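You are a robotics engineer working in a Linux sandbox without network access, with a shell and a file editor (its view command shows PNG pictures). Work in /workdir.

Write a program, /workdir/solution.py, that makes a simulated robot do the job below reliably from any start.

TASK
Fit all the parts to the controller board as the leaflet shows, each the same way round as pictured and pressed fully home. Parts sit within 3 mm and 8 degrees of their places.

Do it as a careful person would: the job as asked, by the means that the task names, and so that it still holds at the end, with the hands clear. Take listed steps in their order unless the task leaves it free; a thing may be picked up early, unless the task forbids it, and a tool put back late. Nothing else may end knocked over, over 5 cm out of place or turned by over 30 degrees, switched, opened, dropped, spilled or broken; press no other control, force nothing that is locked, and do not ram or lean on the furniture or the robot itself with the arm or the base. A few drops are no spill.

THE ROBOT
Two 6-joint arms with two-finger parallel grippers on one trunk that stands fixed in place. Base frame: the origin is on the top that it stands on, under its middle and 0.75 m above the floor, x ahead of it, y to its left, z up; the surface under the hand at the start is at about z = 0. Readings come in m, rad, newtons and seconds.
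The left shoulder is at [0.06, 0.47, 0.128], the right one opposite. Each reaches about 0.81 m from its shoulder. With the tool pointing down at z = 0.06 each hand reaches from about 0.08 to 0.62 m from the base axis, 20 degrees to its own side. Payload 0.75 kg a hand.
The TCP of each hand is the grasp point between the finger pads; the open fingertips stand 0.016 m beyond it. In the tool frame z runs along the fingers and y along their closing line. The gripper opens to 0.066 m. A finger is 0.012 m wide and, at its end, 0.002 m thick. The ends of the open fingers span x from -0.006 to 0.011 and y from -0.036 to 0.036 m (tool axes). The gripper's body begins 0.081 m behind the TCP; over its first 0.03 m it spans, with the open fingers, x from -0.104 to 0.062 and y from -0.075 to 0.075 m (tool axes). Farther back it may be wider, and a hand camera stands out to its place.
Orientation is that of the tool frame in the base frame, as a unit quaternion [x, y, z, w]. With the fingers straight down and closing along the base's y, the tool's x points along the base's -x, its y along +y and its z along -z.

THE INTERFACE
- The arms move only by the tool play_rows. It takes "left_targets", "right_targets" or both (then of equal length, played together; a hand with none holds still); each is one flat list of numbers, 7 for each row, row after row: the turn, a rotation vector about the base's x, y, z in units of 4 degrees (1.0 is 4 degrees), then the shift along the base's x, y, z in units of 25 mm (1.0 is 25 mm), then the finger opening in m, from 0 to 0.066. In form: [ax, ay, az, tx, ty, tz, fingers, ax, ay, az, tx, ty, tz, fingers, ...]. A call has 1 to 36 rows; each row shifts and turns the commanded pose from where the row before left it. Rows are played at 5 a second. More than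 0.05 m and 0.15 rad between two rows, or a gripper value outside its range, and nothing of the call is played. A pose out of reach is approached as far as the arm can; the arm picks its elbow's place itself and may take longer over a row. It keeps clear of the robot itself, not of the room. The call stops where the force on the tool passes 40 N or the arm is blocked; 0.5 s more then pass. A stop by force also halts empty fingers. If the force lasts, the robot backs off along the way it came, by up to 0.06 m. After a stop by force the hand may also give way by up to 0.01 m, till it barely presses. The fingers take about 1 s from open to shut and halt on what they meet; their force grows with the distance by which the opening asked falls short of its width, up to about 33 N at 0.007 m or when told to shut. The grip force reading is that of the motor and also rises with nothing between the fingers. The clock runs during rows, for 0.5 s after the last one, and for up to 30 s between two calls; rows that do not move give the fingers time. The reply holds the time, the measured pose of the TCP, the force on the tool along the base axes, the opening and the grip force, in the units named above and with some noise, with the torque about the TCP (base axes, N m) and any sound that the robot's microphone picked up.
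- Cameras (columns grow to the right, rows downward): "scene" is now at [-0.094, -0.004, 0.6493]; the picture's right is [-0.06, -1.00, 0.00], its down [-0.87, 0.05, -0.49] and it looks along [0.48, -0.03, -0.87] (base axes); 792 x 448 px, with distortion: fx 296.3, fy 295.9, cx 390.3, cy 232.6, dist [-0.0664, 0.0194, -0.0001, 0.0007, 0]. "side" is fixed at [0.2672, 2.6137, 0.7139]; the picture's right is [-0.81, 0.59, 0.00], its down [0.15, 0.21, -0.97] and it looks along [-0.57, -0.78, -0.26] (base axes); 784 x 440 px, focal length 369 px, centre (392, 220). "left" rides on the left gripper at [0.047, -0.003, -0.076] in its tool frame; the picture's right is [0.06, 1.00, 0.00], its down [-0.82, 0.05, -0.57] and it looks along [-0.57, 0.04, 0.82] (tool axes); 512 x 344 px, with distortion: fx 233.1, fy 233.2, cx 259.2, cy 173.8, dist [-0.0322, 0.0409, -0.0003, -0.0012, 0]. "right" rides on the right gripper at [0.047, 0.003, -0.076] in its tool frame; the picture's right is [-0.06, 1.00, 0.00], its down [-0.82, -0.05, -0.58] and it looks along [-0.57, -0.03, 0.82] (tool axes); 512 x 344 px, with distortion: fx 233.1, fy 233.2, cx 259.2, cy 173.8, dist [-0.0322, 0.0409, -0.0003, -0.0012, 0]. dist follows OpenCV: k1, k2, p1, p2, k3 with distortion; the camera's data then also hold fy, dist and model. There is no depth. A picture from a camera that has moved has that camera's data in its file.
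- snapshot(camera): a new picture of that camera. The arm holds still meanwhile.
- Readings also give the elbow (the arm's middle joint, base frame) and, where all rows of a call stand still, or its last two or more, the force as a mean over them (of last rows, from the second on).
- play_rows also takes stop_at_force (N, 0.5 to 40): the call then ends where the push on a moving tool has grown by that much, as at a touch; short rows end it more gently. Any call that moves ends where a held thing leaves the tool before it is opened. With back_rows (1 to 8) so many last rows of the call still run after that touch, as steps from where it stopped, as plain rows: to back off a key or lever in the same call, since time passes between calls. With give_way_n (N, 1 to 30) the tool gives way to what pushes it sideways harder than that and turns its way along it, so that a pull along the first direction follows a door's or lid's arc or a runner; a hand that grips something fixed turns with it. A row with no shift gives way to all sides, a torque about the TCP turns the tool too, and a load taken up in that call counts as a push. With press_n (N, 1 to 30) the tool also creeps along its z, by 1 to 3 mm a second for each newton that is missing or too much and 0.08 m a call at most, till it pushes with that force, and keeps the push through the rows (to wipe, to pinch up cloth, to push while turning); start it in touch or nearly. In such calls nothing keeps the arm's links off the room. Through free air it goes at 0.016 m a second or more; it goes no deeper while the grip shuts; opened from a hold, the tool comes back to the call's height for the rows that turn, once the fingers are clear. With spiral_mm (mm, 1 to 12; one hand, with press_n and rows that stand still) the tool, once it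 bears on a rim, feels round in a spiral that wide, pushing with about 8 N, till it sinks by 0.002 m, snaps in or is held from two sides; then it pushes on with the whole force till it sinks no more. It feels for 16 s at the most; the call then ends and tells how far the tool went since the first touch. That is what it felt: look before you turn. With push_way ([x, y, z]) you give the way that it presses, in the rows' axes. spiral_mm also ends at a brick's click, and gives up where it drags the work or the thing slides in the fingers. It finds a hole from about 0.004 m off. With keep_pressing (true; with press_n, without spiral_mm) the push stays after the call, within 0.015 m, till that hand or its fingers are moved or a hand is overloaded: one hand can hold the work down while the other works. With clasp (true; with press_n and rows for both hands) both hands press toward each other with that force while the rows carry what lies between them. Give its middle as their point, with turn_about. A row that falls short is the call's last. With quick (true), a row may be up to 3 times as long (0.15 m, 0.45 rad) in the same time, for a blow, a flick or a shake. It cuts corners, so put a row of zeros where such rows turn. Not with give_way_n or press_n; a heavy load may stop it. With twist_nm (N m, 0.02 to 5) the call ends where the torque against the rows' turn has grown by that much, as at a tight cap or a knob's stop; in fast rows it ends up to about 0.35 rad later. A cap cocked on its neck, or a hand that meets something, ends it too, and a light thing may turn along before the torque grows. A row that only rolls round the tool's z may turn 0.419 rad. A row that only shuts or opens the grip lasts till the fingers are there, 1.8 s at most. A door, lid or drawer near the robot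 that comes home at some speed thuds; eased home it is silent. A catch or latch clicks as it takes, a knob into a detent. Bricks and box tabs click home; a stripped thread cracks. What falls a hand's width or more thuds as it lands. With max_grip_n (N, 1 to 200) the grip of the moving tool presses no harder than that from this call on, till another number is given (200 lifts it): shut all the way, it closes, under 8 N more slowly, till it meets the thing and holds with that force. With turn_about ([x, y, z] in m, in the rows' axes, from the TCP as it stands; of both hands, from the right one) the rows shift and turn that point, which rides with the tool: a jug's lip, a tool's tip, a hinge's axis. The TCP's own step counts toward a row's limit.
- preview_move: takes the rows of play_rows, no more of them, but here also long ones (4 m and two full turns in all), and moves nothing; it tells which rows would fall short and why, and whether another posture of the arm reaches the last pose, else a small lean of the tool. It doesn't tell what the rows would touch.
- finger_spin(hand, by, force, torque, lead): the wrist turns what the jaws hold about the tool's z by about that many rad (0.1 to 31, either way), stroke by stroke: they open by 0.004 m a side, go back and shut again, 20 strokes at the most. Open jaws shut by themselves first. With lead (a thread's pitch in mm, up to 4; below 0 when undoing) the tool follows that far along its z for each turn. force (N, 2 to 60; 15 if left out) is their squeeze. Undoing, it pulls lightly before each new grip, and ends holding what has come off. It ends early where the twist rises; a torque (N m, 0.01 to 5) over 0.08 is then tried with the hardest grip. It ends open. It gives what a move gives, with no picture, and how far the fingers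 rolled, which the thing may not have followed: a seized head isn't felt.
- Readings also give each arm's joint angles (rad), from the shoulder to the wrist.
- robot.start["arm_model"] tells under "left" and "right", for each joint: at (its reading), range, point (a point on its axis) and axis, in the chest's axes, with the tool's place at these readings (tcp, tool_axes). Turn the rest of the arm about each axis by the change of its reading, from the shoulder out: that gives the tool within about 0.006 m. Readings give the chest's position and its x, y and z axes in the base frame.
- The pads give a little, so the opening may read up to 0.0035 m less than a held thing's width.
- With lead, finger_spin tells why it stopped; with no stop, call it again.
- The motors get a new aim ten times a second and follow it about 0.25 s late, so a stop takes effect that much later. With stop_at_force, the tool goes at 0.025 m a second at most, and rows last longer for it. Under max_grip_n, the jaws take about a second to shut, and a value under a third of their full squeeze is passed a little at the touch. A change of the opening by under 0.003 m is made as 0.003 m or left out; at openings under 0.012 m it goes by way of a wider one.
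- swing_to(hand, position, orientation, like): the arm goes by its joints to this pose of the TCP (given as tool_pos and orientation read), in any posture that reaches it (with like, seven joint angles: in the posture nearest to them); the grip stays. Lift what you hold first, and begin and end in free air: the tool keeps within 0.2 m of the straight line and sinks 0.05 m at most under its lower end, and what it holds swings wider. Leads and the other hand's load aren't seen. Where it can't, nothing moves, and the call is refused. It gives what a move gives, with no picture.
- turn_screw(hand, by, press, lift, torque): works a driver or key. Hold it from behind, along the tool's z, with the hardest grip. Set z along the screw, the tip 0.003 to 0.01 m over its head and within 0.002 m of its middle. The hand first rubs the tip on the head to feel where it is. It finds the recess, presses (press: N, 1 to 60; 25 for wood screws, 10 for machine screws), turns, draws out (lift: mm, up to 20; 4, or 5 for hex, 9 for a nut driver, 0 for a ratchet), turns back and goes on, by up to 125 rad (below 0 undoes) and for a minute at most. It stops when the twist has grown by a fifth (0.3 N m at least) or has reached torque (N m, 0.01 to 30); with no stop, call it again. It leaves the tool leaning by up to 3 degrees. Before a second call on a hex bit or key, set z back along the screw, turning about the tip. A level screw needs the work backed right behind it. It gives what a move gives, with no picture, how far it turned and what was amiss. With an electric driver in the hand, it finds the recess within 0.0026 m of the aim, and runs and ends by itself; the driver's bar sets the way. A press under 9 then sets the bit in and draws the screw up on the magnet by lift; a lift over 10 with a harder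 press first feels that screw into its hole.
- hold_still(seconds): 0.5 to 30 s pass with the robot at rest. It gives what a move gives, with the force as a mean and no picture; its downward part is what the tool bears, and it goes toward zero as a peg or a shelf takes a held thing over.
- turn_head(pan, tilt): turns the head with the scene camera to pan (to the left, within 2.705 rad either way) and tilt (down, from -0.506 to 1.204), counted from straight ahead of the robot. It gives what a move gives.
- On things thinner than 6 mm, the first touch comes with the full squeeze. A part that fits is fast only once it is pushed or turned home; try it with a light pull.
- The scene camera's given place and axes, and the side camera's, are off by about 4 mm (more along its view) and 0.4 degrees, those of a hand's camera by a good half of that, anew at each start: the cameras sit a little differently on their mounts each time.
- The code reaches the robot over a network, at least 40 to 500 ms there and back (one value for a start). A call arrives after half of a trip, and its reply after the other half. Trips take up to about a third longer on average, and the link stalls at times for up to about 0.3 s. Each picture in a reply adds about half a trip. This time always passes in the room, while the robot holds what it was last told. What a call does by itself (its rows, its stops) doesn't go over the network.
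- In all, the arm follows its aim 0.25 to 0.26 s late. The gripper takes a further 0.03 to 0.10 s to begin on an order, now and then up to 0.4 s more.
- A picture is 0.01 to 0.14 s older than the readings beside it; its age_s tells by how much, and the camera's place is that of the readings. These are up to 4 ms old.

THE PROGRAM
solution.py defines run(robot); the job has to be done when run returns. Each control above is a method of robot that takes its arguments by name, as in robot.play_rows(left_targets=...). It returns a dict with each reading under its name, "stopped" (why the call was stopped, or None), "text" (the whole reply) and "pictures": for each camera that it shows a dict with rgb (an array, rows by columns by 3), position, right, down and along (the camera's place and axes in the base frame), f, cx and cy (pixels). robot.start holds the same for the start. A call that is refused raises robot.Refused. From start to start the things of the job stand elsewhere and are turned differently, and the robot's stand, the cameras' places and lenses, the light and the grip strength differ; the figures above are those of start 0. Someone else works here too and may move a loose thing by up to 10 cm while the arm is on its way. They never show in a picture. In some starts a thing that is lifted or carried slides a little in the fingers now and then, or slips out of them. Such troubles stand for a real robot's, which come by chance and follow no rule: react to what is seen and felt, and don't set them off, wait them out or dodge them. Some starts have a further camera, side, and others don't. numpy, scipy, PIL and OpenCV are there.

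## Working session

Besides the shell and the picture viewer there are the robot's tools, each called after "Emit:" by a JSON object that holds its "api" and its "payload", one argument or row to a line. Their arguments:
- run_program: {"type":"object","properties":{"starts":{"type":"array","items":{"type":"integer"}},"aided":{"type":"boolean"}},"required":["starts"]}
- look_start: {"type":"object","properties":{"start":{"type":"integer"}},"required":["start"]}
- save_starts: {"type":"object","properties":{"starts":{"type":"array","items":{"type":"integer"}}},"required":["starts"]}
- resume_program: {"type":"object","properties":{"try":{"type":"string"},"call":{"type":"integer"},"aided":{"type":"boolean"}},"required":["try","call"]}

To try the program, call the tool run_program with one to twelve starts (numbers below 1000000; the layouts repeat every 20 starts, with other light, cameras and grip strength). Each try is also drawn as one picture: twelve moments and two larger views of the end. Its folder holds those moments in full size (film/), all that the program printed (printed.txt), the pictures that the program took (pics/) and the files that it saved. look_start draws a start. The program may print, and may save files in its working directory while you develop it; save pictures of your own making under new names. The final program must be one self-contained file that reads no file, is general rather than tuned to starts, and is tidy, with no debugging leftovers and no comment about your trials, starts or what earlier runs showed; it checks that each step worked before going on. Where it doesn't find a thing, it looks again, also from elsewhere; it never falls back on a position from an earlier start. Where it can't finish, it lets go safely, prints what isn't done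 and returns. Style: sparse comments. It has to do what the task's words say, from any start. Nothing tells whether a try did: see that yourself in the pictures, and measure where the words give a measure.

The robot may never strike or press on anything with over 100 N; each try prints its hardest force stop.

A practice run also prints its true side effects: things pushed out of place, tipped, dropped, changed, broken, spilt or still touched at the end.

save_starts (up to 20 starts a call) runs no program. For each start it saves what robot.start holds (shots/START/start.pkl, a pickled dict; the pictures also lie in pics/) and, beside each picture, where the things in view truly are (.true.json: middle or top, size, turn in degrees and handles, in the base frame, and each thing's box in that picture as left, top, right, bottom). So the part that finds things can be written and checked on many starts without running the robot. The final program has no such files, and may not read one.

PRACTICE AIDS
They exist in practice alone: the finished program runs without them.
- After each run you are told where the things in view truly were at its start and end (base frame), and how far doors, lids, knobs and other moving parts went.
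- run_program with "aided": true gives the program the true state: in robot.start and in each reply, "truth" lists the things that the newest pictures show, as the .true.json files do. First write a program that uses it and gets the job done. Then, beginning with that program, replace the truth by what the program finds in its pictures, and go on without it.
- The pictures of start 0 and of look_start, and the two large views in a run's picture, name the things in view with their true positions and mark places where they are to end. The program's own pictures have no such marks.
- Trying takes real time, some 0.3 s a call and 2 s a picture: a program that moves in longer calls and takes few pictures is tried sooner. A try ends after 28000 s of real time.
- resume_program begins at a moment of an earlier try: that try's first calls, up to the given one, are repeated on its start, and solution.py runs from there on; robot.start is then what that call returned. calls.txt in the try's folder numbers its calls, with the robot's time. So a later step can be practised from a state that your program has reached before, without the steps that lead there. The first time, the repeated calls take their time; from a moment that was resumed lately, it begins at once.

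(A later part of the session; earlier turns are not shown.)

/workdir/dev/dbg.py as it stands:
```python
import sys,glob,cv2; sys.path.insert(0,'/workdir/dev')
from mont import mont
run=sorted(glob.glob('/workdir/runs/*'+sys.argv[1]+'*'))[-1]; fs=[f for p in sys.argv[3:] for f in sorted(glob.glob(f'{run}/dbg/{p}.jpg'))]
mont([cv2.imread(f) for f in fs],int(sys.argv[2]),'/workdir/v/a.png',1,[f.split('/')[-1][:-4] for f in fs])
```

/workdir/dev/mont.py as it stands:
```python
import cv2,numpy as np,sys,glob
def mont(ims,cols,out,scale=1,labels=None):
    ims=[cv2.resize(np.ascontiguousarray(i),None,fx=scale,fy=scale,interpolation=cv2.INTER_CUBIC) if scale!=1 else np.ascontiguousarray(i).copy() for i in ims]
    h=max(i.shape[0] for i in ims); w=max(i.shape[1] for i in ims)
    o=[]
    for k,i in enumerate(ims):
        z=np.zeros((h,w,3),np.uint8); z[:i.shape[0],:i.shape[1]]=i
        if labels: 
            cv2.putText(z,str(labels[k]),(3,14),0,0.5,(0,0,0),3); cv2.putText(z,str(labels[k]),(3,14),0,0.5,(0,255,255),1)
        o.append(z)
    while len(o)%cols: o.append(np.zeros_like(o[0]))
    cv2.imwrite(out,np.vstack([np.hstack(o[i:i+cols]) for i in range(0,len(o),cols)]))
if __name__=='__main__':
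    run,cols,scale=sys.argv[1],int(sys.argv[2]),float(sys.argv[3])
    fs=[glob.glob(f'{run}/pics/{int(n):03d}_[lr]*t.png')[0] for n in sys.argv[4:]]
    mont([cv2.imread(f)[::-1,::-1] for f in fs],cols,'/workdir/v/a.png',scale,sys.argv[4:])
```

```bash
cd /workdir/runs && for d in 031_start*; do echo "== $d"; grep -E "TROUBLE|END|route|board search|STOP|SLID" $d/log.txt | cut -c1-170; done
```

```text
== 031_start0
 685     route right free 1.00 0 q [1.3 0.3 1.7 0.  1.1 0.8]
 872     route right free 0.97 0 q [ 1.6  0.2  2.2 -1.1  0.7 -1.1]
1893     route right free 1.00 0 q [ 1.6  0.2  2.2 -1.1  0.7 -1.1]
2165   in hand 0.21 SLID 0.41 [-0.   2.5 -0.3  0.3 -0.2 -2.3] | err [-0.  -0.6  0.8] yaw 0/1 tilt 2/1
2290 END calls 755 t 1749.20 cpu 254.73 threads 1 2 vm
== 031_start1
 711   in hand 0.19 SLID 0.50 [-0.2  4.2 -0.3 -1.   0.1  9.4] | err [ 0.   0.6 -4.3] yaw -151/-151 tilt 4/6
 719     route right free 1.00 0 q [1.3 0.3 1.7 0.  1.1 0.7]
 839   in hand 0.23 SLID 0.58 [-0.3 -2.8 -0.3  0.3 -0.   1.9] | err [-0.5  0.3  0.8] yaw 61/61 tilt 4/4
1036     route right free 0.91 0 q [ 1.6  0.2  2.2 -1.3  0.8 -1. ]
1949     route right free 0.60 90 q [ 1.5  0.5  1.7 -0.4  1.7  2.7]
1973     route right free 0.70 0 q [ 1.6  0.2  2.2 -1.1  0.8 -1.2]
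2332     route right free 0.60 90 q [ 1.6  0.2  2.2 -1.1  0.8 -1.2]
2597     route right free 0.94 0 q [ 1.6  0.2  2.2 -1.1  0.8 -1.2]
2809 END calls 803 t 2112.30 cpu 275.91 threads 1 2 vm
== 031_start14
 498     route left free 1.00 -90 q [-1.3  0.3  1.7 -0.1  1.1 -0.7]
 506 TROUBLE isn't where it was call 137
 519 TROUBLE has gone call 143
 696     route left free 0.78 0 q [-1.3  0.3  1.7 -0.1  1.1 -0.7]
 805     route left free 0.69 0 q [-1.3  0.3  1.7 -0.1  1.1 -0.7]
 899   in hand 0.44 SLID 0.64 [-0.3  3.7 -0.1  0.1 -0.   0.6] | err [ 0.  -0.9  1.1] yaw 150/150 tilt 4/4
 910     route left free 0.82 0 q [-1.3  0.3  1.7 -0.1  1.1 -0.7]
 933   in hand 0.28 SLID 0.65 [-0.2 -0.5 -0.   0.3  0.1  2. ] | err [-0.1  0.5  0.5] yaw -0/0 tilt 1/0
1003     route right free 1.00 90 q [ 1.3  0.3  1.7 -0.   1.1 -0.9]
2669 END calls 772 t 2046.60 cpu 255.94 threads 1 2 vm
== 031_start16
 485     route left free 1.00 -90 q [-1.3  0.3  1.7 -0.   1.1 -0.7]
 590     route left free 1.00 -90 q [-1.3  0.3  1.7 -0.   1.1 -0.8]
 723     route left free 1.00 -90 q [-1.3  0.3  1.7 -0.   1.1 -0.8]
1000   in hand 0.49 SLID 0.71 [-0.2  2.3 -0.   1.9 -0.   0.9] | err [-0.3 -1.5  2.2] yaw -150/-151 tilt 2/2
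1009     route right free 1.00 0 q [ 1.3  0.3  1.7 -0.   1.1 -0.8]
1151 TROUBLE the fingers can't get at it call 429
1669 TROUBLE isn't where it was call 586
1942 TROUBLE has gone call 645
2491 END calls 817 t 1898.90 cpu 269.30 threads 1 2 vm
== 031_start2
 370       call 107 play_rows STOP stopped in row 4 (left hand): the held thing left the tool; the commanded pose is now the measured one
 370 TROUBLE isn't held as it should be call 107
 427       call 124 play_rows STOP stopped in row 1 (left hand): the held thing left the tool; the commanded pose is now the measured one
 427 TROUBLE isn't held as it should be call 124
 538   in hand 0.24 SLID 0.59 [-0.5  0.1  0.7  1.3 -0.1  3.4] | err [0.1 0.1 0.2] yaw -61/-61 tilt 96/96
1052 TROUBLE isn't held as it should be call 407
1087 TROUBLE isn't held as it should be call 419
1256 TROUBLE isn't held as it should be call 465
2008 TROUBLE won't go in call 648
2012   in hand 0.34 SLID 0.49 [-0.   1.3 -0.2  6.2  0.  -1.4] | err [-0.5  0.4  1.8] yaw -0/0 tilt 1/1
2071 TROUBLE has gone call 666
2130     route right free 1.00 0 q [ 1.6  0.2  2.2 -1.1  0.7 -1.2]
2151     route right free 0.63 0 q [ 1.5  0.5  1.7 -0.5  1.7  2.7]
2184     route right free 0.50 90 q [ 0.9 -0.1  2.3  0.5  0.8 -1.6]
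2433     route right free 1.00 0 q [ 1.6  0.2  2.2 -1.1  0.7 -1.2]
2456     route right free 0.64 0 q [ 1.5  0.5  1.7 -0.5  1.7  2.7]
2486     route right free 0.46 90 q [ 0.9 -0.1  2.3  0.5  0.8 -1.6]
3118 END calls 963 t 2215.70 cpu 343.50 threads 1 2 vm
== 031_start3
 493     route left free 0.62 0 q [-1.3  0.3  1.8 -0.   1.  -0.8]
 524     board search 0.42 0.42 [ 0.   0.   0.  -0.1  0.   0.1]
 912     route left free 1.00 -90 q [-1.6  0.2  2.2  1.1  0.7  1.2]
 924     route left free 1.00 0 q [-1.1  0.5  1.6 -1.1  0.7  1.7]
2168 END calls 717 t 1691.70 cpu 230.39 threads 1 2 vm
== 031_start6
1148     route left free 1.00 -90 q [-1.5  0.5  1.5  0.3  0.7 -0.6]
2118 END calls 716 t 1610.90 cpu 234.79 threads 1 2 vm
== 031_start7
 461 TROUBLE isn't where it was call 119
 541 TROUBLE isn't held as it should be call 150
 544   in hand 0.09 SLID 0.40 [ 2.2 -4.3 -2.5 -0.3  2.8  2.4] | err [-0.4  0.3  1.4] yaw 3/0 tilt 5/8
1380 TROUBLE isn't held as it should be call 484
1426 TROUBLE isn't held as it should be call 496
2523 END calls 784 t 1945.30 cpu 260.31 threads 1 2 vm
```

View /workdir/runs/031_start0/film.png

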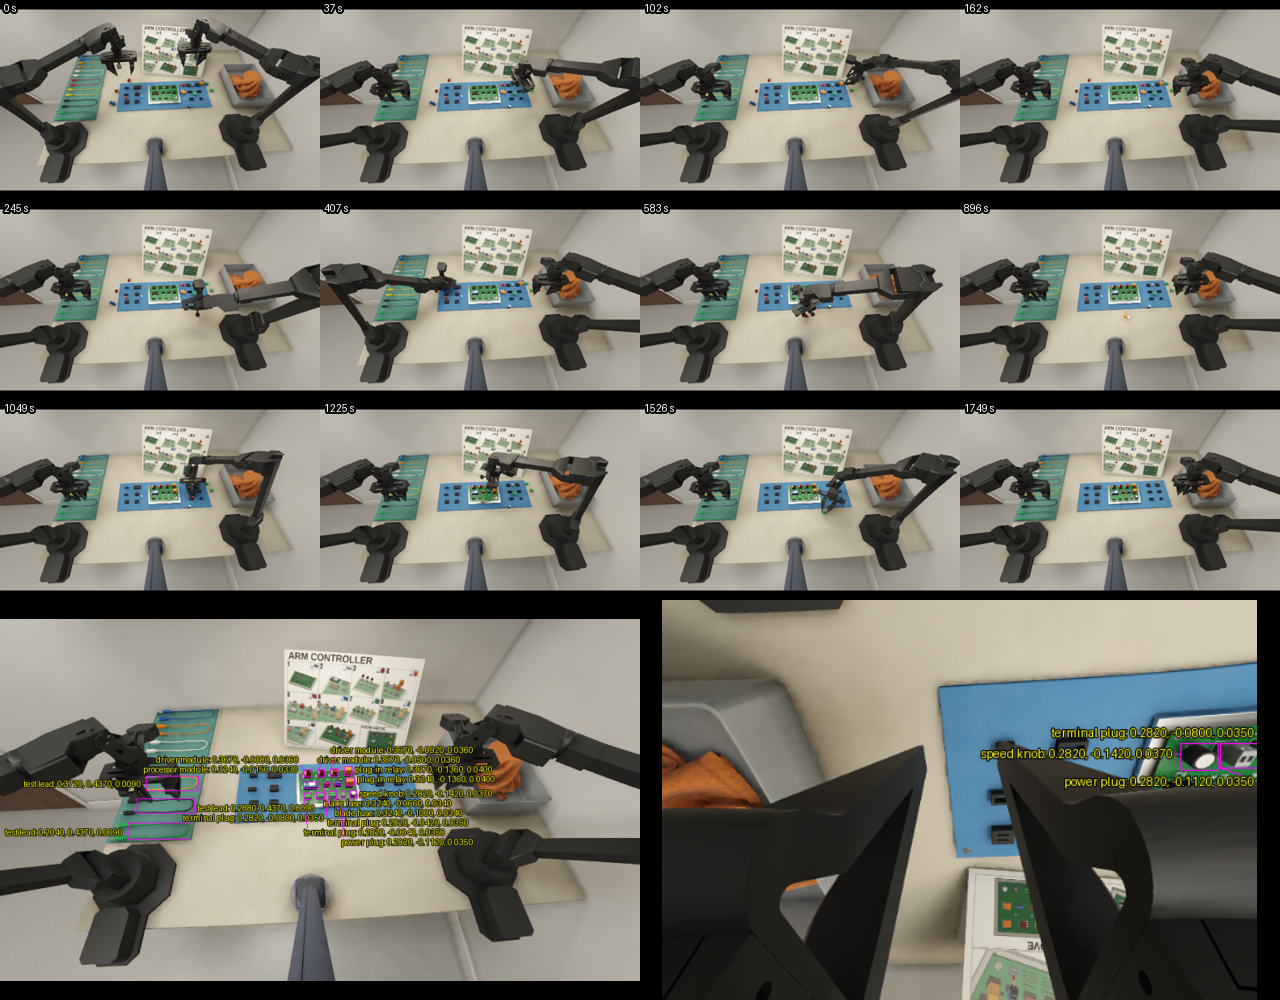

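```bash
cd /workdir/runs && grep -vE "peck|press " 031_start2/log.txt | sed -n '14,75p' | cut -c1-210
```

```text
 358 PLAN ('processor', -55, 0) [-330.2   22.3    7.6] face 5 cost 0.11 left (0, 1, 0, 10, 0) None call 99
 363   seen 0.55 kit 0.61 moved [ 0.3  0.2 -0. ] | err [ 0.1  0.6 -0.5] yaw -151/-152 tilt 1/0
 368   gripped 42.90 of 44.00 miss [ 0.2 -0.2  0.6  0.2  1.   0.5]
 370       call 107 play_rows STOP stopped in row 4 (left hand): the held thing left the tool; the commanded pose is now the measured one
 370 TROUBLE isn't held as it should be call 107
 384   examine ['processor'] [-331.6   19.8   35.6] 2 processor q 0.51 share 0.46 face 5 | err [ 0.5  1.  -1.3] yaw -150/-150 tilt 0/0
 385 PLAN ('processor', -55, 0) [-343.5   16.9    6.7] face 5 cost 0.11 left (0, 1, 0, 10, 0) None call 113
 390   seen 0.55 kit 0.61 moved [0.2 0.2 0.1] | err [ 0.7  1.2 -1.2] yaw -150/-150 tilt 2/0
 393   gripped 42.90 of 44.00 miss [-0.   0.   0.  -0.7 -0.1 -1.1]
 422   in hand 0.47  0.47 [ 0.4 -0.2 -1.2  0.8  0.5  1.8] | err [-2.7  0.5  6.2] yaw 1/0 tilt 1/1
 427       call 124 play_rows STOP stopped in row 1 (left hand): the held thing left the tool; the commanded pose is now the measured one
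 427 TROUBLE isn't held as it should be call 124
 459   examine ['processor'] [-54.6   2.7  48.2] 2 processor q 0.53 share 0.65 face 5 | err [-0.9  0.2  0.7] yaw 0/0 tilt 10/10
 459 PLAN ('processor', -55, 0) [-60.9   0.1  36.7] face 5 cost 0.37 right (1, 1, 0, 10, 0) None call 130
 468   seen 0.51 kit 0.68 moved [ 0.2  0.1 -0.1] | err [-0.7  0.3  0.6] yaw 0/0 tilt 9/10
 472   gripped 17.40 of 18.40 miss [ 0.2 -0.2  0.2  0.4 -0.1 -0.8]
 478   in hand 0.49  0.49 [ 0.1  0.   0.1 -0.   0.1  0.4] | err [-0.1 -0.1  0.1] yaw -0/-1 tilt 0/2
 488     touch 0.50 was [0.1 1.9 0.1] now [0.2 1.9 0. ] | err [ 0.1  0.1 -0.5] yaw 0/0 tilt 0/1 board [ 0.  -0.1  0.1]
 504       call 148 play_rows  heard: snap
 510   DONE processor True 0.67 [-1.  -2.9 -0.3  0.3  0.1 -0.2] | err [-0.1  0.2  0.5] yaw 0/0 tilt 0/1
 518 PLAN ('driver', -62, 43.1) [-21.1 129.2  11.8] face 4 cost 3.33 right (0, 1, 138, 10, 0) [   0.6 -154.8    7.8] call 152
 527   seen 0.45 kit 0.67 moved [-0.1 -1.  -0. ] | err [-0.3 -0.8 -0.2] yaw -174/-174 tilt 180/180
 530   gripped 19.10 of 20.20 miss [ 0.5 -0.   0.1  1.1  0.6 -0.4]
 538   in hand 0.24 SLID 0.59 [-0.5  0.1  0.7  1.3 -0.1  3.4] | err [0.1 0.1 0.2] yaw -61/-61 tilt 96/96
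 544   put 0.47 True moved [-0.   0.   0.5  0.   0.1  0.1] | err [-0.  -0.4 -0.6] yaw -59/-60 tilt 95/95
 548 PLAN ('driver', -62, 43.1) [   5.  -151.5    7.4] face 2 cost 1.76 right (0, 1, 42, 10, 0) [ 100.3 -152.     6. ] call 165
 554   seen 0.67 kit 0.57 moved [1.5 0.2 0.2] | err [ 1.5 -0.2 -0.4] yaw -59/-60 tilt 95/95
 557   gripped 19.40 of 20.20 miss [ 0.1 -0.1 -0.   0.8  1.1 -1.3]
 566   in hand 0.58  0.58 [-0.   0.8 -0.  -0.5 -0.1  0.5] | err [ 0.5 -0.3  0.4] yaw -90/-90 tilt 0/0
 573   put 0.42 True moved [ 0.   0.1 -0.2 -0.1 -0.2  0.2] | err [ 0.5 -0.9 -0.3] yaw -90/-90 tilt 0/0
 581   examine ['driver'] [ 100.7 -151.8   11.5] 2 driver q 0.44 share 0.57 face 5 | err [ 0.3 -1.1  0.5] yaw -90/-90 tilt 0/0
 581 PLAN ('driver', -62, 43.1) [ 100.3 -152.2   12.5] face 5 cost 0.12 right (0, 1, 0, 10, 0) None call 180
 586   seen 0.61 kit 0.51 moved [ 0.4  0.2 -0.1] | err [ 0.6 -0.9  0.4] yaw -90/-90 tilt 0/0
 589   gripped 19.10 of 20.20 miss [-0.3  0.3 -0.5 -0.8 -0.5 -0. ]
 597   in hand 0.57  0.57 [ 0.2 -0.2 -0.4 -0.   0.  -0.1] | err [0.7 0.5 1. ] yaw 0/0 tilt 1/0
 606     touch 0.55 was [-3.1 -0.4  0.5] now [-3.2 -0.2  0. ] | err [-0.2  0.2  0.4] yaw -0/0 tilt 1/0 board [-0.3 -0.3  0.2]
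 612       call 195 play_rows  heard: snap
 617   DONE driver True 0.70 [ 1.9  0.5 -0.6  0.5  0.4  0.4] | err [-0.1  0.6  0.3] yaw -0/0 tilt 0/1
 623 PLAN ('driver', -20, 43.1) [-140.1  102.5   13.4] face 3 cost 2.67 left (0, 1, -114, 10, 0) [-239.7 -146.5    7.8] call 199
 631   seen 0.52 kit 0.55 moved [-0.4 -0.6  0.1] | err [-0.5  0.1 -0.6] yaw -107/-107 tilt 95/95
 636   gripped 19.10 of 20.20 miss [ 0.   0.1 -0.4 -0.2 -0.  -0.4]
 654   in hand 0.62  0.62 [-0.   0.1 -0.1 -0.2  0.   0.5] | err [-1.4  1.2  0.1] yaw 0/0 tilt 96/96
 663   put 0.57 True moved [ 0.   0.   0.1 -0.1 -0.3 -0.1] | err [-0.9  0.7 -0.7] yaw 0/0 tilt 95/95
 667 PLAN ('driver', -20, 43.1) [-238.9 -152.4    7.3] face 3 cost 1.33 left (0, -1, -42, 10, 0) [   5.2 -152.     6. ] call 216
 675   seen 0.64 kit 0.50 moved [ 0.1 -0.8  0.2] | err [-0.8 -0.1 -0.5] yaw 1/0 tilt 95/95
 678   gripped 19.10 of 20.20 miss [-0.   0.2 -0.1  0.4 -0.2 -0.1]
 684   in hand 0.56  0.56 [-0.   0.6 -0.1 -0.1 -0.   0.3] | err [-0.4 -1.   1.4] yaw 60/60 tilt 1/1
 692   put 0.60 True moved [ 0.   0.1  0.1 -0.1  0.4  0.2] | err [-0.8 -0.8 -0.2] yaw 60/60 tilt 0/0
 692 PLAN ('driver', -20, 43.1) [   6.2 -151.9   11.8] face 5 cost 0.05 right (0, -1, 0, 10, 0) None call 232
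 700   seen 0.55 kit 0.56 moved [0.2 0.2 0. ] | err [-0.7 -0.6 -0.2] yaw 60/60 tilt 1/0
 705   gripped 19.10 of 20.20 miss [ 0.1 -0.5 -0.1  0.8  1.   0.2]
 712   in hand 0.55  0.55 [-0.2  0.5  0.2  0.7 -0.  -0.3] | err [ 0.1 -0.9  1.2] yaw -0/0 tilt 1/0
 721     touch 0.57 was [-1.5  1.7  1.5] now [-1.4  2.1  0.1] | err [ 0.5 -0.3  0.4] yaw -0/0 tilt 1/1 board [-0.2 -0.2  0.2]
 734       call 252 play_rows  heard: snap
 738   DONE driver True 0.74 [ 0.  -0.4  0.   0.3 -0.6  0.6] | err [-0.1  0.4  0.3] yaw -0/0 tilt 0/1
 743 PLAN ('driver', 22, 43.1) [-325.8  -48.2    7. ] face 3 cost 2.29 left (0, 1, -90, 10, 0) [-239.9 -146.5    7.8] call 256
 749   seen 0.52 kit 0.67 moved [ 0.2 -0.   0.1] | err [-0.5 -0.1 -0.9] yaw 132/132 tilt 95/95
 751   gripped 19.10 of 20.20 miss [-0.1  0.3  0.4 -0.4 -0.7 -1.3]
 759   in hand 0.51  0.51 [ 0.1  0.4 -0.3  0.7 -0.   0.6] | err [-0.3  0.9  1.5] yaw 0/0 tilt 94/97
 767   put 0.51 True moved [-0.  -0.   1.1 -2.3 -1.6 -0. ] | err [-0.6  0.2 -0.7] yaw 1/1 tilt 95/95
 771 PLAN ('driver', 22, 43.1) [-240.6 -152.9    7.3] face 3 cost 1.29 left (0, -1, -42, 10, 0) [   5.1 -152.     6. ] call 272
 777   seen 0.64 kit 0.50 moved [-0.1 -0.7  0.1] | err [-0.7 -0.5 -0.5] yaw 2/1 tilt 95/95
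```

```bash
cd /workdir/runs && awk '$1>=1030 && $1<=1330' 031_start2/log.txt | grep -vE "peck|press " | cut -c1-200; echo ....; awk '$1>=1850 && $1<=2200' 031_start2/log.txt | cut -c1-170
```

```text
1031       call 396 play_rows  heard: snap
1036   DONE relay True 0.52 [ 0.7  0.4  0.2  0.  -0.   0.3] | err [-0.9  0.7  0.3] yaw -1/0 tilt 0/0
1039 PLAN ('red fuse', -5, 0) [-308.6  -13.7    2.1] face 3 cost 2.30 left (0, 1, -90, 10, 0) [ -72.5 -153.5    2.4] call 400
1047   seen 0.59 kit 0.51 moved [ 0.1 -0.   0. ] | err [-0.5  0.4  0.1] yaw 38/38 tilt 90/90
1052   gripped 0.00 of 19.00 miss [-0.3  0.  -0.4  0.6 -0.7  0.2]
1052 TROUBLE isn't held as it should be call 407
1067   examine ['red fuse'] [-308.4  -13.7    2.1] 2 red fuse q 0.59 share 0.68 face 3 | err [-0.7  0.5  0.4] yaw 38/38 tilt 90/90
1071 PLAN ('red fuse', -5, 0) [-308.7  -13.6    2.4] face 3 cost 2.35 left (0, -1, -90, 10, 0) [ -72.6 -153.5    2.4] call 414
1080   seen 0.62 kit 0.61 moved [-0.1 -0.1 -0.2] | err [-0.7  0.5  0.2] yaw 38/38 tilt 90/90
1087   gripped 0.00 of 19.00 miss [ 0.3  0.   0.  -0.3 -0.1 -1.2]
1087 TROUBLE isn't held as it should be call 419
1105   examine ['red fuse'] [-308.9  -13.8    2.2] 2 red fuse q 0.61 share 0.70 face 3 | err [-0.8 -0.  -0. ] yaw 39/38 tilt 90/90
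1108 PLAN ('red fuse', -5, 0) [-306.8  -12.1    2. ] face 3 cost 2.36 left (0, -1, -114, 10, 0) [   2.3 -153.5    2.4] call 425
1122   seen 0.54 kit 0.56 moved [-0.  -0.3  0.2] | err [-0.8 -0.3  0.1] yaw 38/38 tilt 90/90
1128   gripped 17.40 of 19.00 miss [-0.2 -0.1  0.4 -0.7  0.6  0.3]
1149   in hand 0.51  0.51 [-0.  -0.   0.1  0.1  0.  -0.2] | err [-0.  -1.1  1. ] yaw 120/120 tilt 91/91
1163   put 0.61 True moved [-0.   0.  -0.4  0.1 -0.   0.2] | err [-0.5 -0.6  0.6] yaw 120/120 tilt 90/90
1168 PLAN ('red fuse', -5, 0) [   6.5 -150.7    2.6] face 3 cost 1.29 right (0, -1, -42, 10, 0) [171.    9.2  15.8] call 442
1191   seen 0.74 kit 0.45 moved [ 0.8  1.  -0.1] | err [0.3 0.4 0.5] yaw 120/120 tilt 90/90
1200   gripped 17.70 of 19.00 miss [-0.1  0.2 -0.4 -0.3  1.1  1.3]
1211   in hand 0.65  0.65 [-0.   0.1  0.2 -0.4  0.1 -0.2] | err [1.3 0.3 0.7] yaw -180/-180 tilt 1/2
1224   put 0.33 False moved [ 3.3 -0.3 -0.5  0.2  0.4 -0.4] | err [ 1.3 -1.3  0.1] yaw 180/-180 tilt 3/25
1237   examine ['red fuse'] [170.1   8.4  15.4] 2 red fuse q 0.48 share 0.72 face 5 | err [ 0.7  0.7 -0.9] yaw 0/-180 tilt 21/25
1238 PLAN ('red fuse', -5, 0) [169.7  10.6  14.1] face 5 cost 0.01 right (1, 1, 0, 10, 0) None call 460
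1248   seen 0.35 kit 0.50 moved [ 0.2 -0.1  0. ] | err [ 0.9  0.6 -0.8] yaw 180/-180 tilt 21/25
1255   gripped 13.90 of 4.00 miss [ 0.3  0.1  0.2  0.3 -0.2 -0.9]
1256 TROUBLE isn't held as it should be call 465
1278   examine ['red fuse'] [169.9   9.2  13.8] 2 red fuse q 0.51 share 0.70 face 5 | err [ 1.2  0.1 -0.7] yaw 179/-180 tilt 24/25
1278 PLAN ('red fuse', -5, 0) [170.2  10.   14.3] face 5 cost 0.01 right (1, -1, 0, 10, 0) None call 471
1295   seen 0.39 kit 0.60 moved [0.1 0.1 0.1] | err [ 1.3  0.2 -0.6] yaw 179/-180 tilt 24/25
1302   gripped 3.50 of 4.00 miss [ 0.3 -0.1  0.2 -0.   0.9 -0.7]
1321   in hand 0.39  0.39 [-0.  -0.   0.  -0.7 -0.  -0.2] | err [-1.3  0.9 -1.4] yaw -1/-1 tilt 1/1
....
1853     peck [0.3 0.5] -> [-0.4  0.2 -0.2] F 5
1859     peck [0.5 0.4] -> [ 0.2  0.1 -0.3] F 5
1866     peck [0.7 0.5] -> [ 0.5  0.7 -0.3] F 6
1872     peck [-0.6 -0.7] -> [ 0.3  0.6 -0.3] F 10
1879     peck [-0.6 -0.7] -> [-0.3 -0.9 -0.4] F 9
1882       press 10 [-0.3 -0.8 -0.4] [ 2. -1. 15.]
1888     peck [ 1.  -0.3] -> [ 1.2 -0.2  0. ] F 4
1895     peck [-1.1  0. ] -> [-0.8  0.4 -0.2] F 4
1902     peck [-1.1 -0.5] -> [-1.5  0.1 -0.2] F 6
1908     peck [-0.8 -0.9] -> [-0.6 -1.2  0. ] F 7
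1913     peck [-0.   2.4] -> [-1.3  3.4  7.2] F 2
1919     peck [-0.   2.4] -> [-0.   1.9 -0. ] F 6
1921     touch 0.32 was [-0.   1.7  0. ] now [0.3 1.7 0. ] | err [ 4.9 -0.   0.1] yaw -1/0 tilt 1/0 board [-0.5  0.1 -0.1]
1929     peck [0. 0.] -> [ 0.5 -0.6  0. ] F 7
1935     peck [-0.2  0.2] -> [-0.2 -0.1 -0.4] F 8
1939       press 10 [-0.2 -0.  -0.5] [-1.  1. 12.]
1946     peck [0.2 0.6] -> [ 0.6  0.6 -0.4] F 8
1949       press 10 [ 0.4  0.5 -0.5] [-4.  3. 13.]
1954     peck [-0.7  0.3] -> [-0.8  0.6 -0.2] F 3
1960     peck [-0.6 -0.7] -> [-0.8 -1.1 -0.2] F 4
1967     peck [0.  0.9] -> [-0.2 -0.1 -0.1] F 8
1974     peck [0. 1.] -> [ 0.4  1.1 -0.3] F 8
1978       press 10 [ 0.3  1.1 -0.4] [-3.  2. 14.]
1983     peck [ 1.2 -0.2] -> [ 1.3  0.3 -0.5] F 8
1986       press 10 [ 1.3  0.3 -0.4] [-3.  1. 13.]
1993     peck [-1.2 -0.1] -> [-1.2 -0.8 -0.2] F 2
1999     peck [ 0.3 -1.2] -> [ 0.3 -0.5 -0.4] F 7
2003       press 10 [ 0.4 -0.5 -0.4] [ 5. -3. 11.]
2008     peck [-0.7  1. ] -> [-0.8  0.5 -0.3] F 8
2008 TROUBLE won't go in call 648
2012   in hand 0.34 SLID 0.49 [-0.   1.3 -0.2  6.2  0.  -1.4] | err [-0.5  0.4  1.8] yaw -0/0 tilt 1/1
2018   in hand 0.59  0.59 [ 0.2 -0.1 -0.1 -0.3 -0.1  0.3] | err [-0.3 -0.8  1.4] yaw 60/60 tilt 1/1
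2032   put 0.07 True moved [ 0.  -0.   1.4  0.1  0.2 -0. ] | err [-20.5  11.5   3.7] yaw 62/60 tilt 0/90
2047   examine ['terminal'] [  98.5 -151.8   10.7] 2 terminal q 0.17 share 0.63 face 0 | err [-4.8  3.5  1.6] yaw 20/60 tilt 79/90
2058   examine ['terminal'] [  98.5 -151.8   10.7] 3 terminal q 0.13 share 0.65 face 3 | err [-3.1 -1.1 -0.6] yaw 102/60 tilt 81/90
2071   examine ['terminal'] [  98.5 -151.8   10.7] 4 terminal q 0.09 share 0.58 face 3 | err [-5.  -0.2 -1. ] yaw 82/60 tilt 93/90
2071 TROUBLE has gone call 666
2086 PLAN ('terminal', -66, -42.1) [170.5  99.5  13. ] face 3 cost 2.34 right (0, -1, -90, 10, 0) [   3.2 -149.2    6.9] call 668
2096   seen 0.46 kit 0.56 moved [ 0.  -0.3 -0.1] | err [ 0.6  0.3 -0.2] yaw -166/-166 tilt 90/90
2101   gripped 20.30 of 21.10 miss [ 0.3 -0.1  0.4  0.2  0.2 -0.5]
2116   in hand 0.64  0.64 [-0.  -0.   0.2 -0.4 -0.1  0.4] | err [-0.5  0.7 -0.1] yaw 30/30 tilt 88/89
2126   put 0.59 True moved [-0.1 -0.  -0.1  0.4 -0.6 -0.1] | err [ 0.1 -0.2 -0.3] yaw 30/30 tilt 90/90
2130 PLAN ('terminal', -66, -42.1) [   5.1 -153.3    6.7] face 3 cost 1.28 right (0, 1, -48, 10, 0) [  99.8 -152.1    7.5] call 681
2130     route right free 1.00 0 q [ 1.6  0.2  2.2 -1.1  0.7 -1.2]
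2142   seen 0.56 kit 0.38 moved [-0.6 -0.7  0.2] | err [-0.5 -0.8 -0.1] yaw 30/30 tilt 89/90
2148   gripped 20.30 of 21.10 miss [-0.  -0.1  0.4 -0.  -0.5 -0.1]
2151     route right free 0.63 0 q [ 1.5  0.5  1.7 -0.5  1.7  2.7]
2170   in hand 0.74  0.74 [ 0.1  0.2  0.   0.4 -0.1  0.1] | err [0.6 0.3 0.1] yaw 119/119 tilt 1/1
2181   put 0.56 True moved [ 0.  -0.1 -0.6 -0.1 -0.5  0.5] | err [-0.4  0.1  0.2] yaw 120/120 tilt 0/0
2184     route right free 0.50 90 q [ 0.9 -0.1  2.3  0.5  0.8 -1.6]
```

```bash
cd /workdir/runs && awk '$1>=1560 && $1<=1853' 031_start2/log.txt | cut -c1-170; ls 031_start2/dbg | awk -F_ '$1>=400 && $1<=670' | tr '\n' ' '; sed -n '400,432p' 031_start2/calls.txt | cut -c1-150
```

```text
1563       press 10 [ 0.3 -0.1 -2.1] [-6.  4. 10.]
1567       press 14 [ 0.2  0.  -3. ] [-1.  2. 12.]
1572       call 547 play_rows  heard: snap
1572       press 18 [ 0.7 -0.1 -6.8] [ 2. -1. 13.]
1582   DONE blue fuse True 0.57 [-0.3 -0.7 -0.7  0.2  0.1  0.7] | err [-0.8  1.   0.3] yaw -0/-1 tilt 0/0
1590 PLAN ('terminal', -66, -42.1) [172.7  39.9  12.9] face 3 cost 3.48 right (2, -1, 0, 10, 0) [   7.7 -153.6    6.9] call 551
1602   seen 0.63 kit 0.50 moved [ 0.2 -0.1  0.2] | err [0.9 0.8 0.1] yaw 99/99 tilt 90/90
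1611   gripped 20.30 of 21.44 miss [-0.6  0.  -0.2  0.3 -1.2 -0.9]
1621   in hand 0.67  0.67 [ 0.1  0.  -0.2 -0.2 -0.   0.3] | err [0.5 0.7 0.3] yaw -120/-120 tilt 91/90
1631   put 0.60 True moved [-0.   0.  -0.5 -0.2 -0.8  0.4] | err [ 0.3 -0.1  0.3] yaw -121/-120 tilt 90/90
1636 PLAN ('terminal', -66, -42.1) [   4.3 -153.2    7.3] face 3 cost 1.28 left (0, -1, -42, 10, 0) [   4.8 -151.9    7.5] call 566
1652   seen 0.70 kit 0.40 moved [-1.1  0.2  0.5] | err [-0.8  0.1  0.8] yaw -121/-120 tilt 90/90
1659   gripped 20.00 of 21.10 miss [ 0.2  0.2 -0.2 -0.3  0.2 -0.6]
1674   in hand 0.70  0.70 [ 0.  -0.  -0.1 -0.2  0.  -0.5] | err [-1.4 -0.9  3. ] yaw 60/60 tilt 1/1
1686   put 0.46 True moved [ 0.   0.  -0.5  0.9  1.7  0.2] | err [ 1.8  3.  -0.1] yaw 60/60 tilt 0/0
1703   screws 0.280 0.046 | err [2.4 4.5 0.1] yaw 60/60 tilt 0/0
1703 PLAN ('terminal', -66, -42.1) [   8.4 -148.6   11.1] face 5 cost 0.04 right (1, 1, 0, 10, 0) None call 588
1713   seen 0.35 kit 0.53 moved [-0.3 -0.1  0.1] | err [2.1 4.4 0.3] yaw 58/60 tilt 0/0
1718   gripped 12.80 of 13.50 miss [-0.3  0.2 -0.4  0.4 -0.4 -0.1]
1730   in hand 0.32  0.32 [-0.1  0.1  0.2 -0.2  0.1 -0.1] | err [4.7 0.2 0.5] yaw -1/0 tilt 1/1
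1734     peck [0.  2.4] -> [0.6 2.8 5.5] F 4
1740     peck [0.  2.4] -> [-0.1  1.4  0.7] F 9
1742     touch 0.32 was [0.2 1.3 0.5] now [0.7 1.3 0. ] | err [5.4 0.6 0.1] yaw -1/-1 tilt 1/0 board [-0.5  0.1 -0. ]
1750     peck [0. 0.] -> [ 0.1 -0.2 -0.2] F 4
1757     peck [-0.2  0.2] -> [-1.   0.1 -0.2] F 7
1763     peck [0.  0.2] -> [-0.5  0.3 -0.2] F 5
1770     peck [0.4 0.1] -> [ 0.7  0.6 -0.1] F 9
1776     peck [ 0.1 -0.3] -> [ 0.4 -0.3 -0.5] F 8
1780       press 10 [ 0.4 -0.2 -0.5] [-8.  4. 15.]
1786     peck [-0.3 -0.5] -> [-0.3 -1.6 -0.1] F 6
1792     peck [-0.2 -0.2] -> [ 0.1 -0.4 -0.1] F 8
1798     peck [0.  0.6] -> [-0.6  0.2 -0.2] F 7
1804     peck [0.1 0.7] -> [ 0.9  1.3 -0.2] F 10
1809     peck [0.1 0.7] -> [ 0.2  1.4 -0.1] F 5
1816     peck [0.1 0.3] -> [ 0.2  0.3 -0.4] F 3
1820       press 10 [ 0.2  0.4 -0.4] [-3.  2. 12.]
1824     peck [0.  2.4] -> [-1.7  2.5  6.5] F 3
1831     peck [0.  2.4] -> [ 1.2  2.7 -0.1] F 6
1832     touch 0.35 was [ 1.2  2.9 -0.1] now [1. 3. 0.] | err [4.8 0.3 0.1] yaw -1/0 tilt 0/1 board [-0.5  0.1 -0.1]
1839     peck [0. 0.] -> [-0.3  0.  -0.3] F 6
1846     peck [0.4 0. ] -> [ 0.3 -0.5 -0.2] F 6
1853     peck [0.3 0.5] -> [-0.4  0.2 -0.2] F 5
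400_done.jpg 403_pick.jpg 414_exam.jpg 416_pick.jpg 425_exam.jpg 427_pick.jpg 435_hand.jpg 442_put.jpg 446_pick.jpg 453_hand.jpg 458_put.jpg 460_exam.jpg 462_pick.jpg 471_exam.jpg 474_pick.jpg 481_hand.jpg 484_touch.jpg 492_done.jpg 495_pick.jpg 503_hand.jpg 510_put.jpg 513_pick.jpg 519_hand.jpg 524_put.jpg 526_exam.jpg 529_exam.jpg 531_pick.jpg 540_hand.jpg 543_touch.jpg 551_done.jpg 553_pick.jpg 561_hand.jpg 566_put.jpg 569_pick.jpg 576_hand.jpg 583_put.jpg 588_screw0.jpg 588_screw1.jpg 591_pick.jpg 598_hand.jpg 601_touch.jpg 617_touch.jpg 632_touch.jpg 650_hand.jpg 652_hand.jpg 659_put.jpg 662_exam.jpg 664_exam.jpg 666_exam.jpg 670_pick.jpg 400 904.3 s snapshot
401 910.2 s play_rows
402 915.7 s play_rows
403 915.8 s snapshot
404 918.0 s play_rows
405 919.4 s play_rows
406 921.1 s play_rows
407 922.3 s play_rows
408 923.3 s play_rows
409 924.7 s play_rows
410 926.9 s play_rows
411 927.0 s snapshot
412 935.3 s play_rows
413 937.1 s play_rows
414 937.1 s snapshot
415 945.6 s play_rows
416 945.6 s snapshot
417 947.9 s play_rows
418 949.8 s play_rows
419 950.9 s play_rows
420 951.9 s play_rows
421 953.3 s play_rows
422 955.5 s play_rows
423 955.5 s snapshot
424 961.4 s play_rows
425 961.5 s snapshot
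426 972.6 s play_rows
427 972.7 s snapshot
428 974.9 s play_rows
429 976.2 s play_rows
430 977.8 s play_rows
431 978.8 s play_rows
432 980.2 s play_rows
```

```bash
cd /workdir && export OMP_NUM_THREADS=1 && python3 dev/dbg.py 031_start2 4 '583_put*' '588_s*' '591_pick*' '598_hand*' '601_touch*' '650_hand*' '652_hand*' '659_put*' '662_exam*' '666_exam*' '403_pick*'
```

```text
(no output)
```

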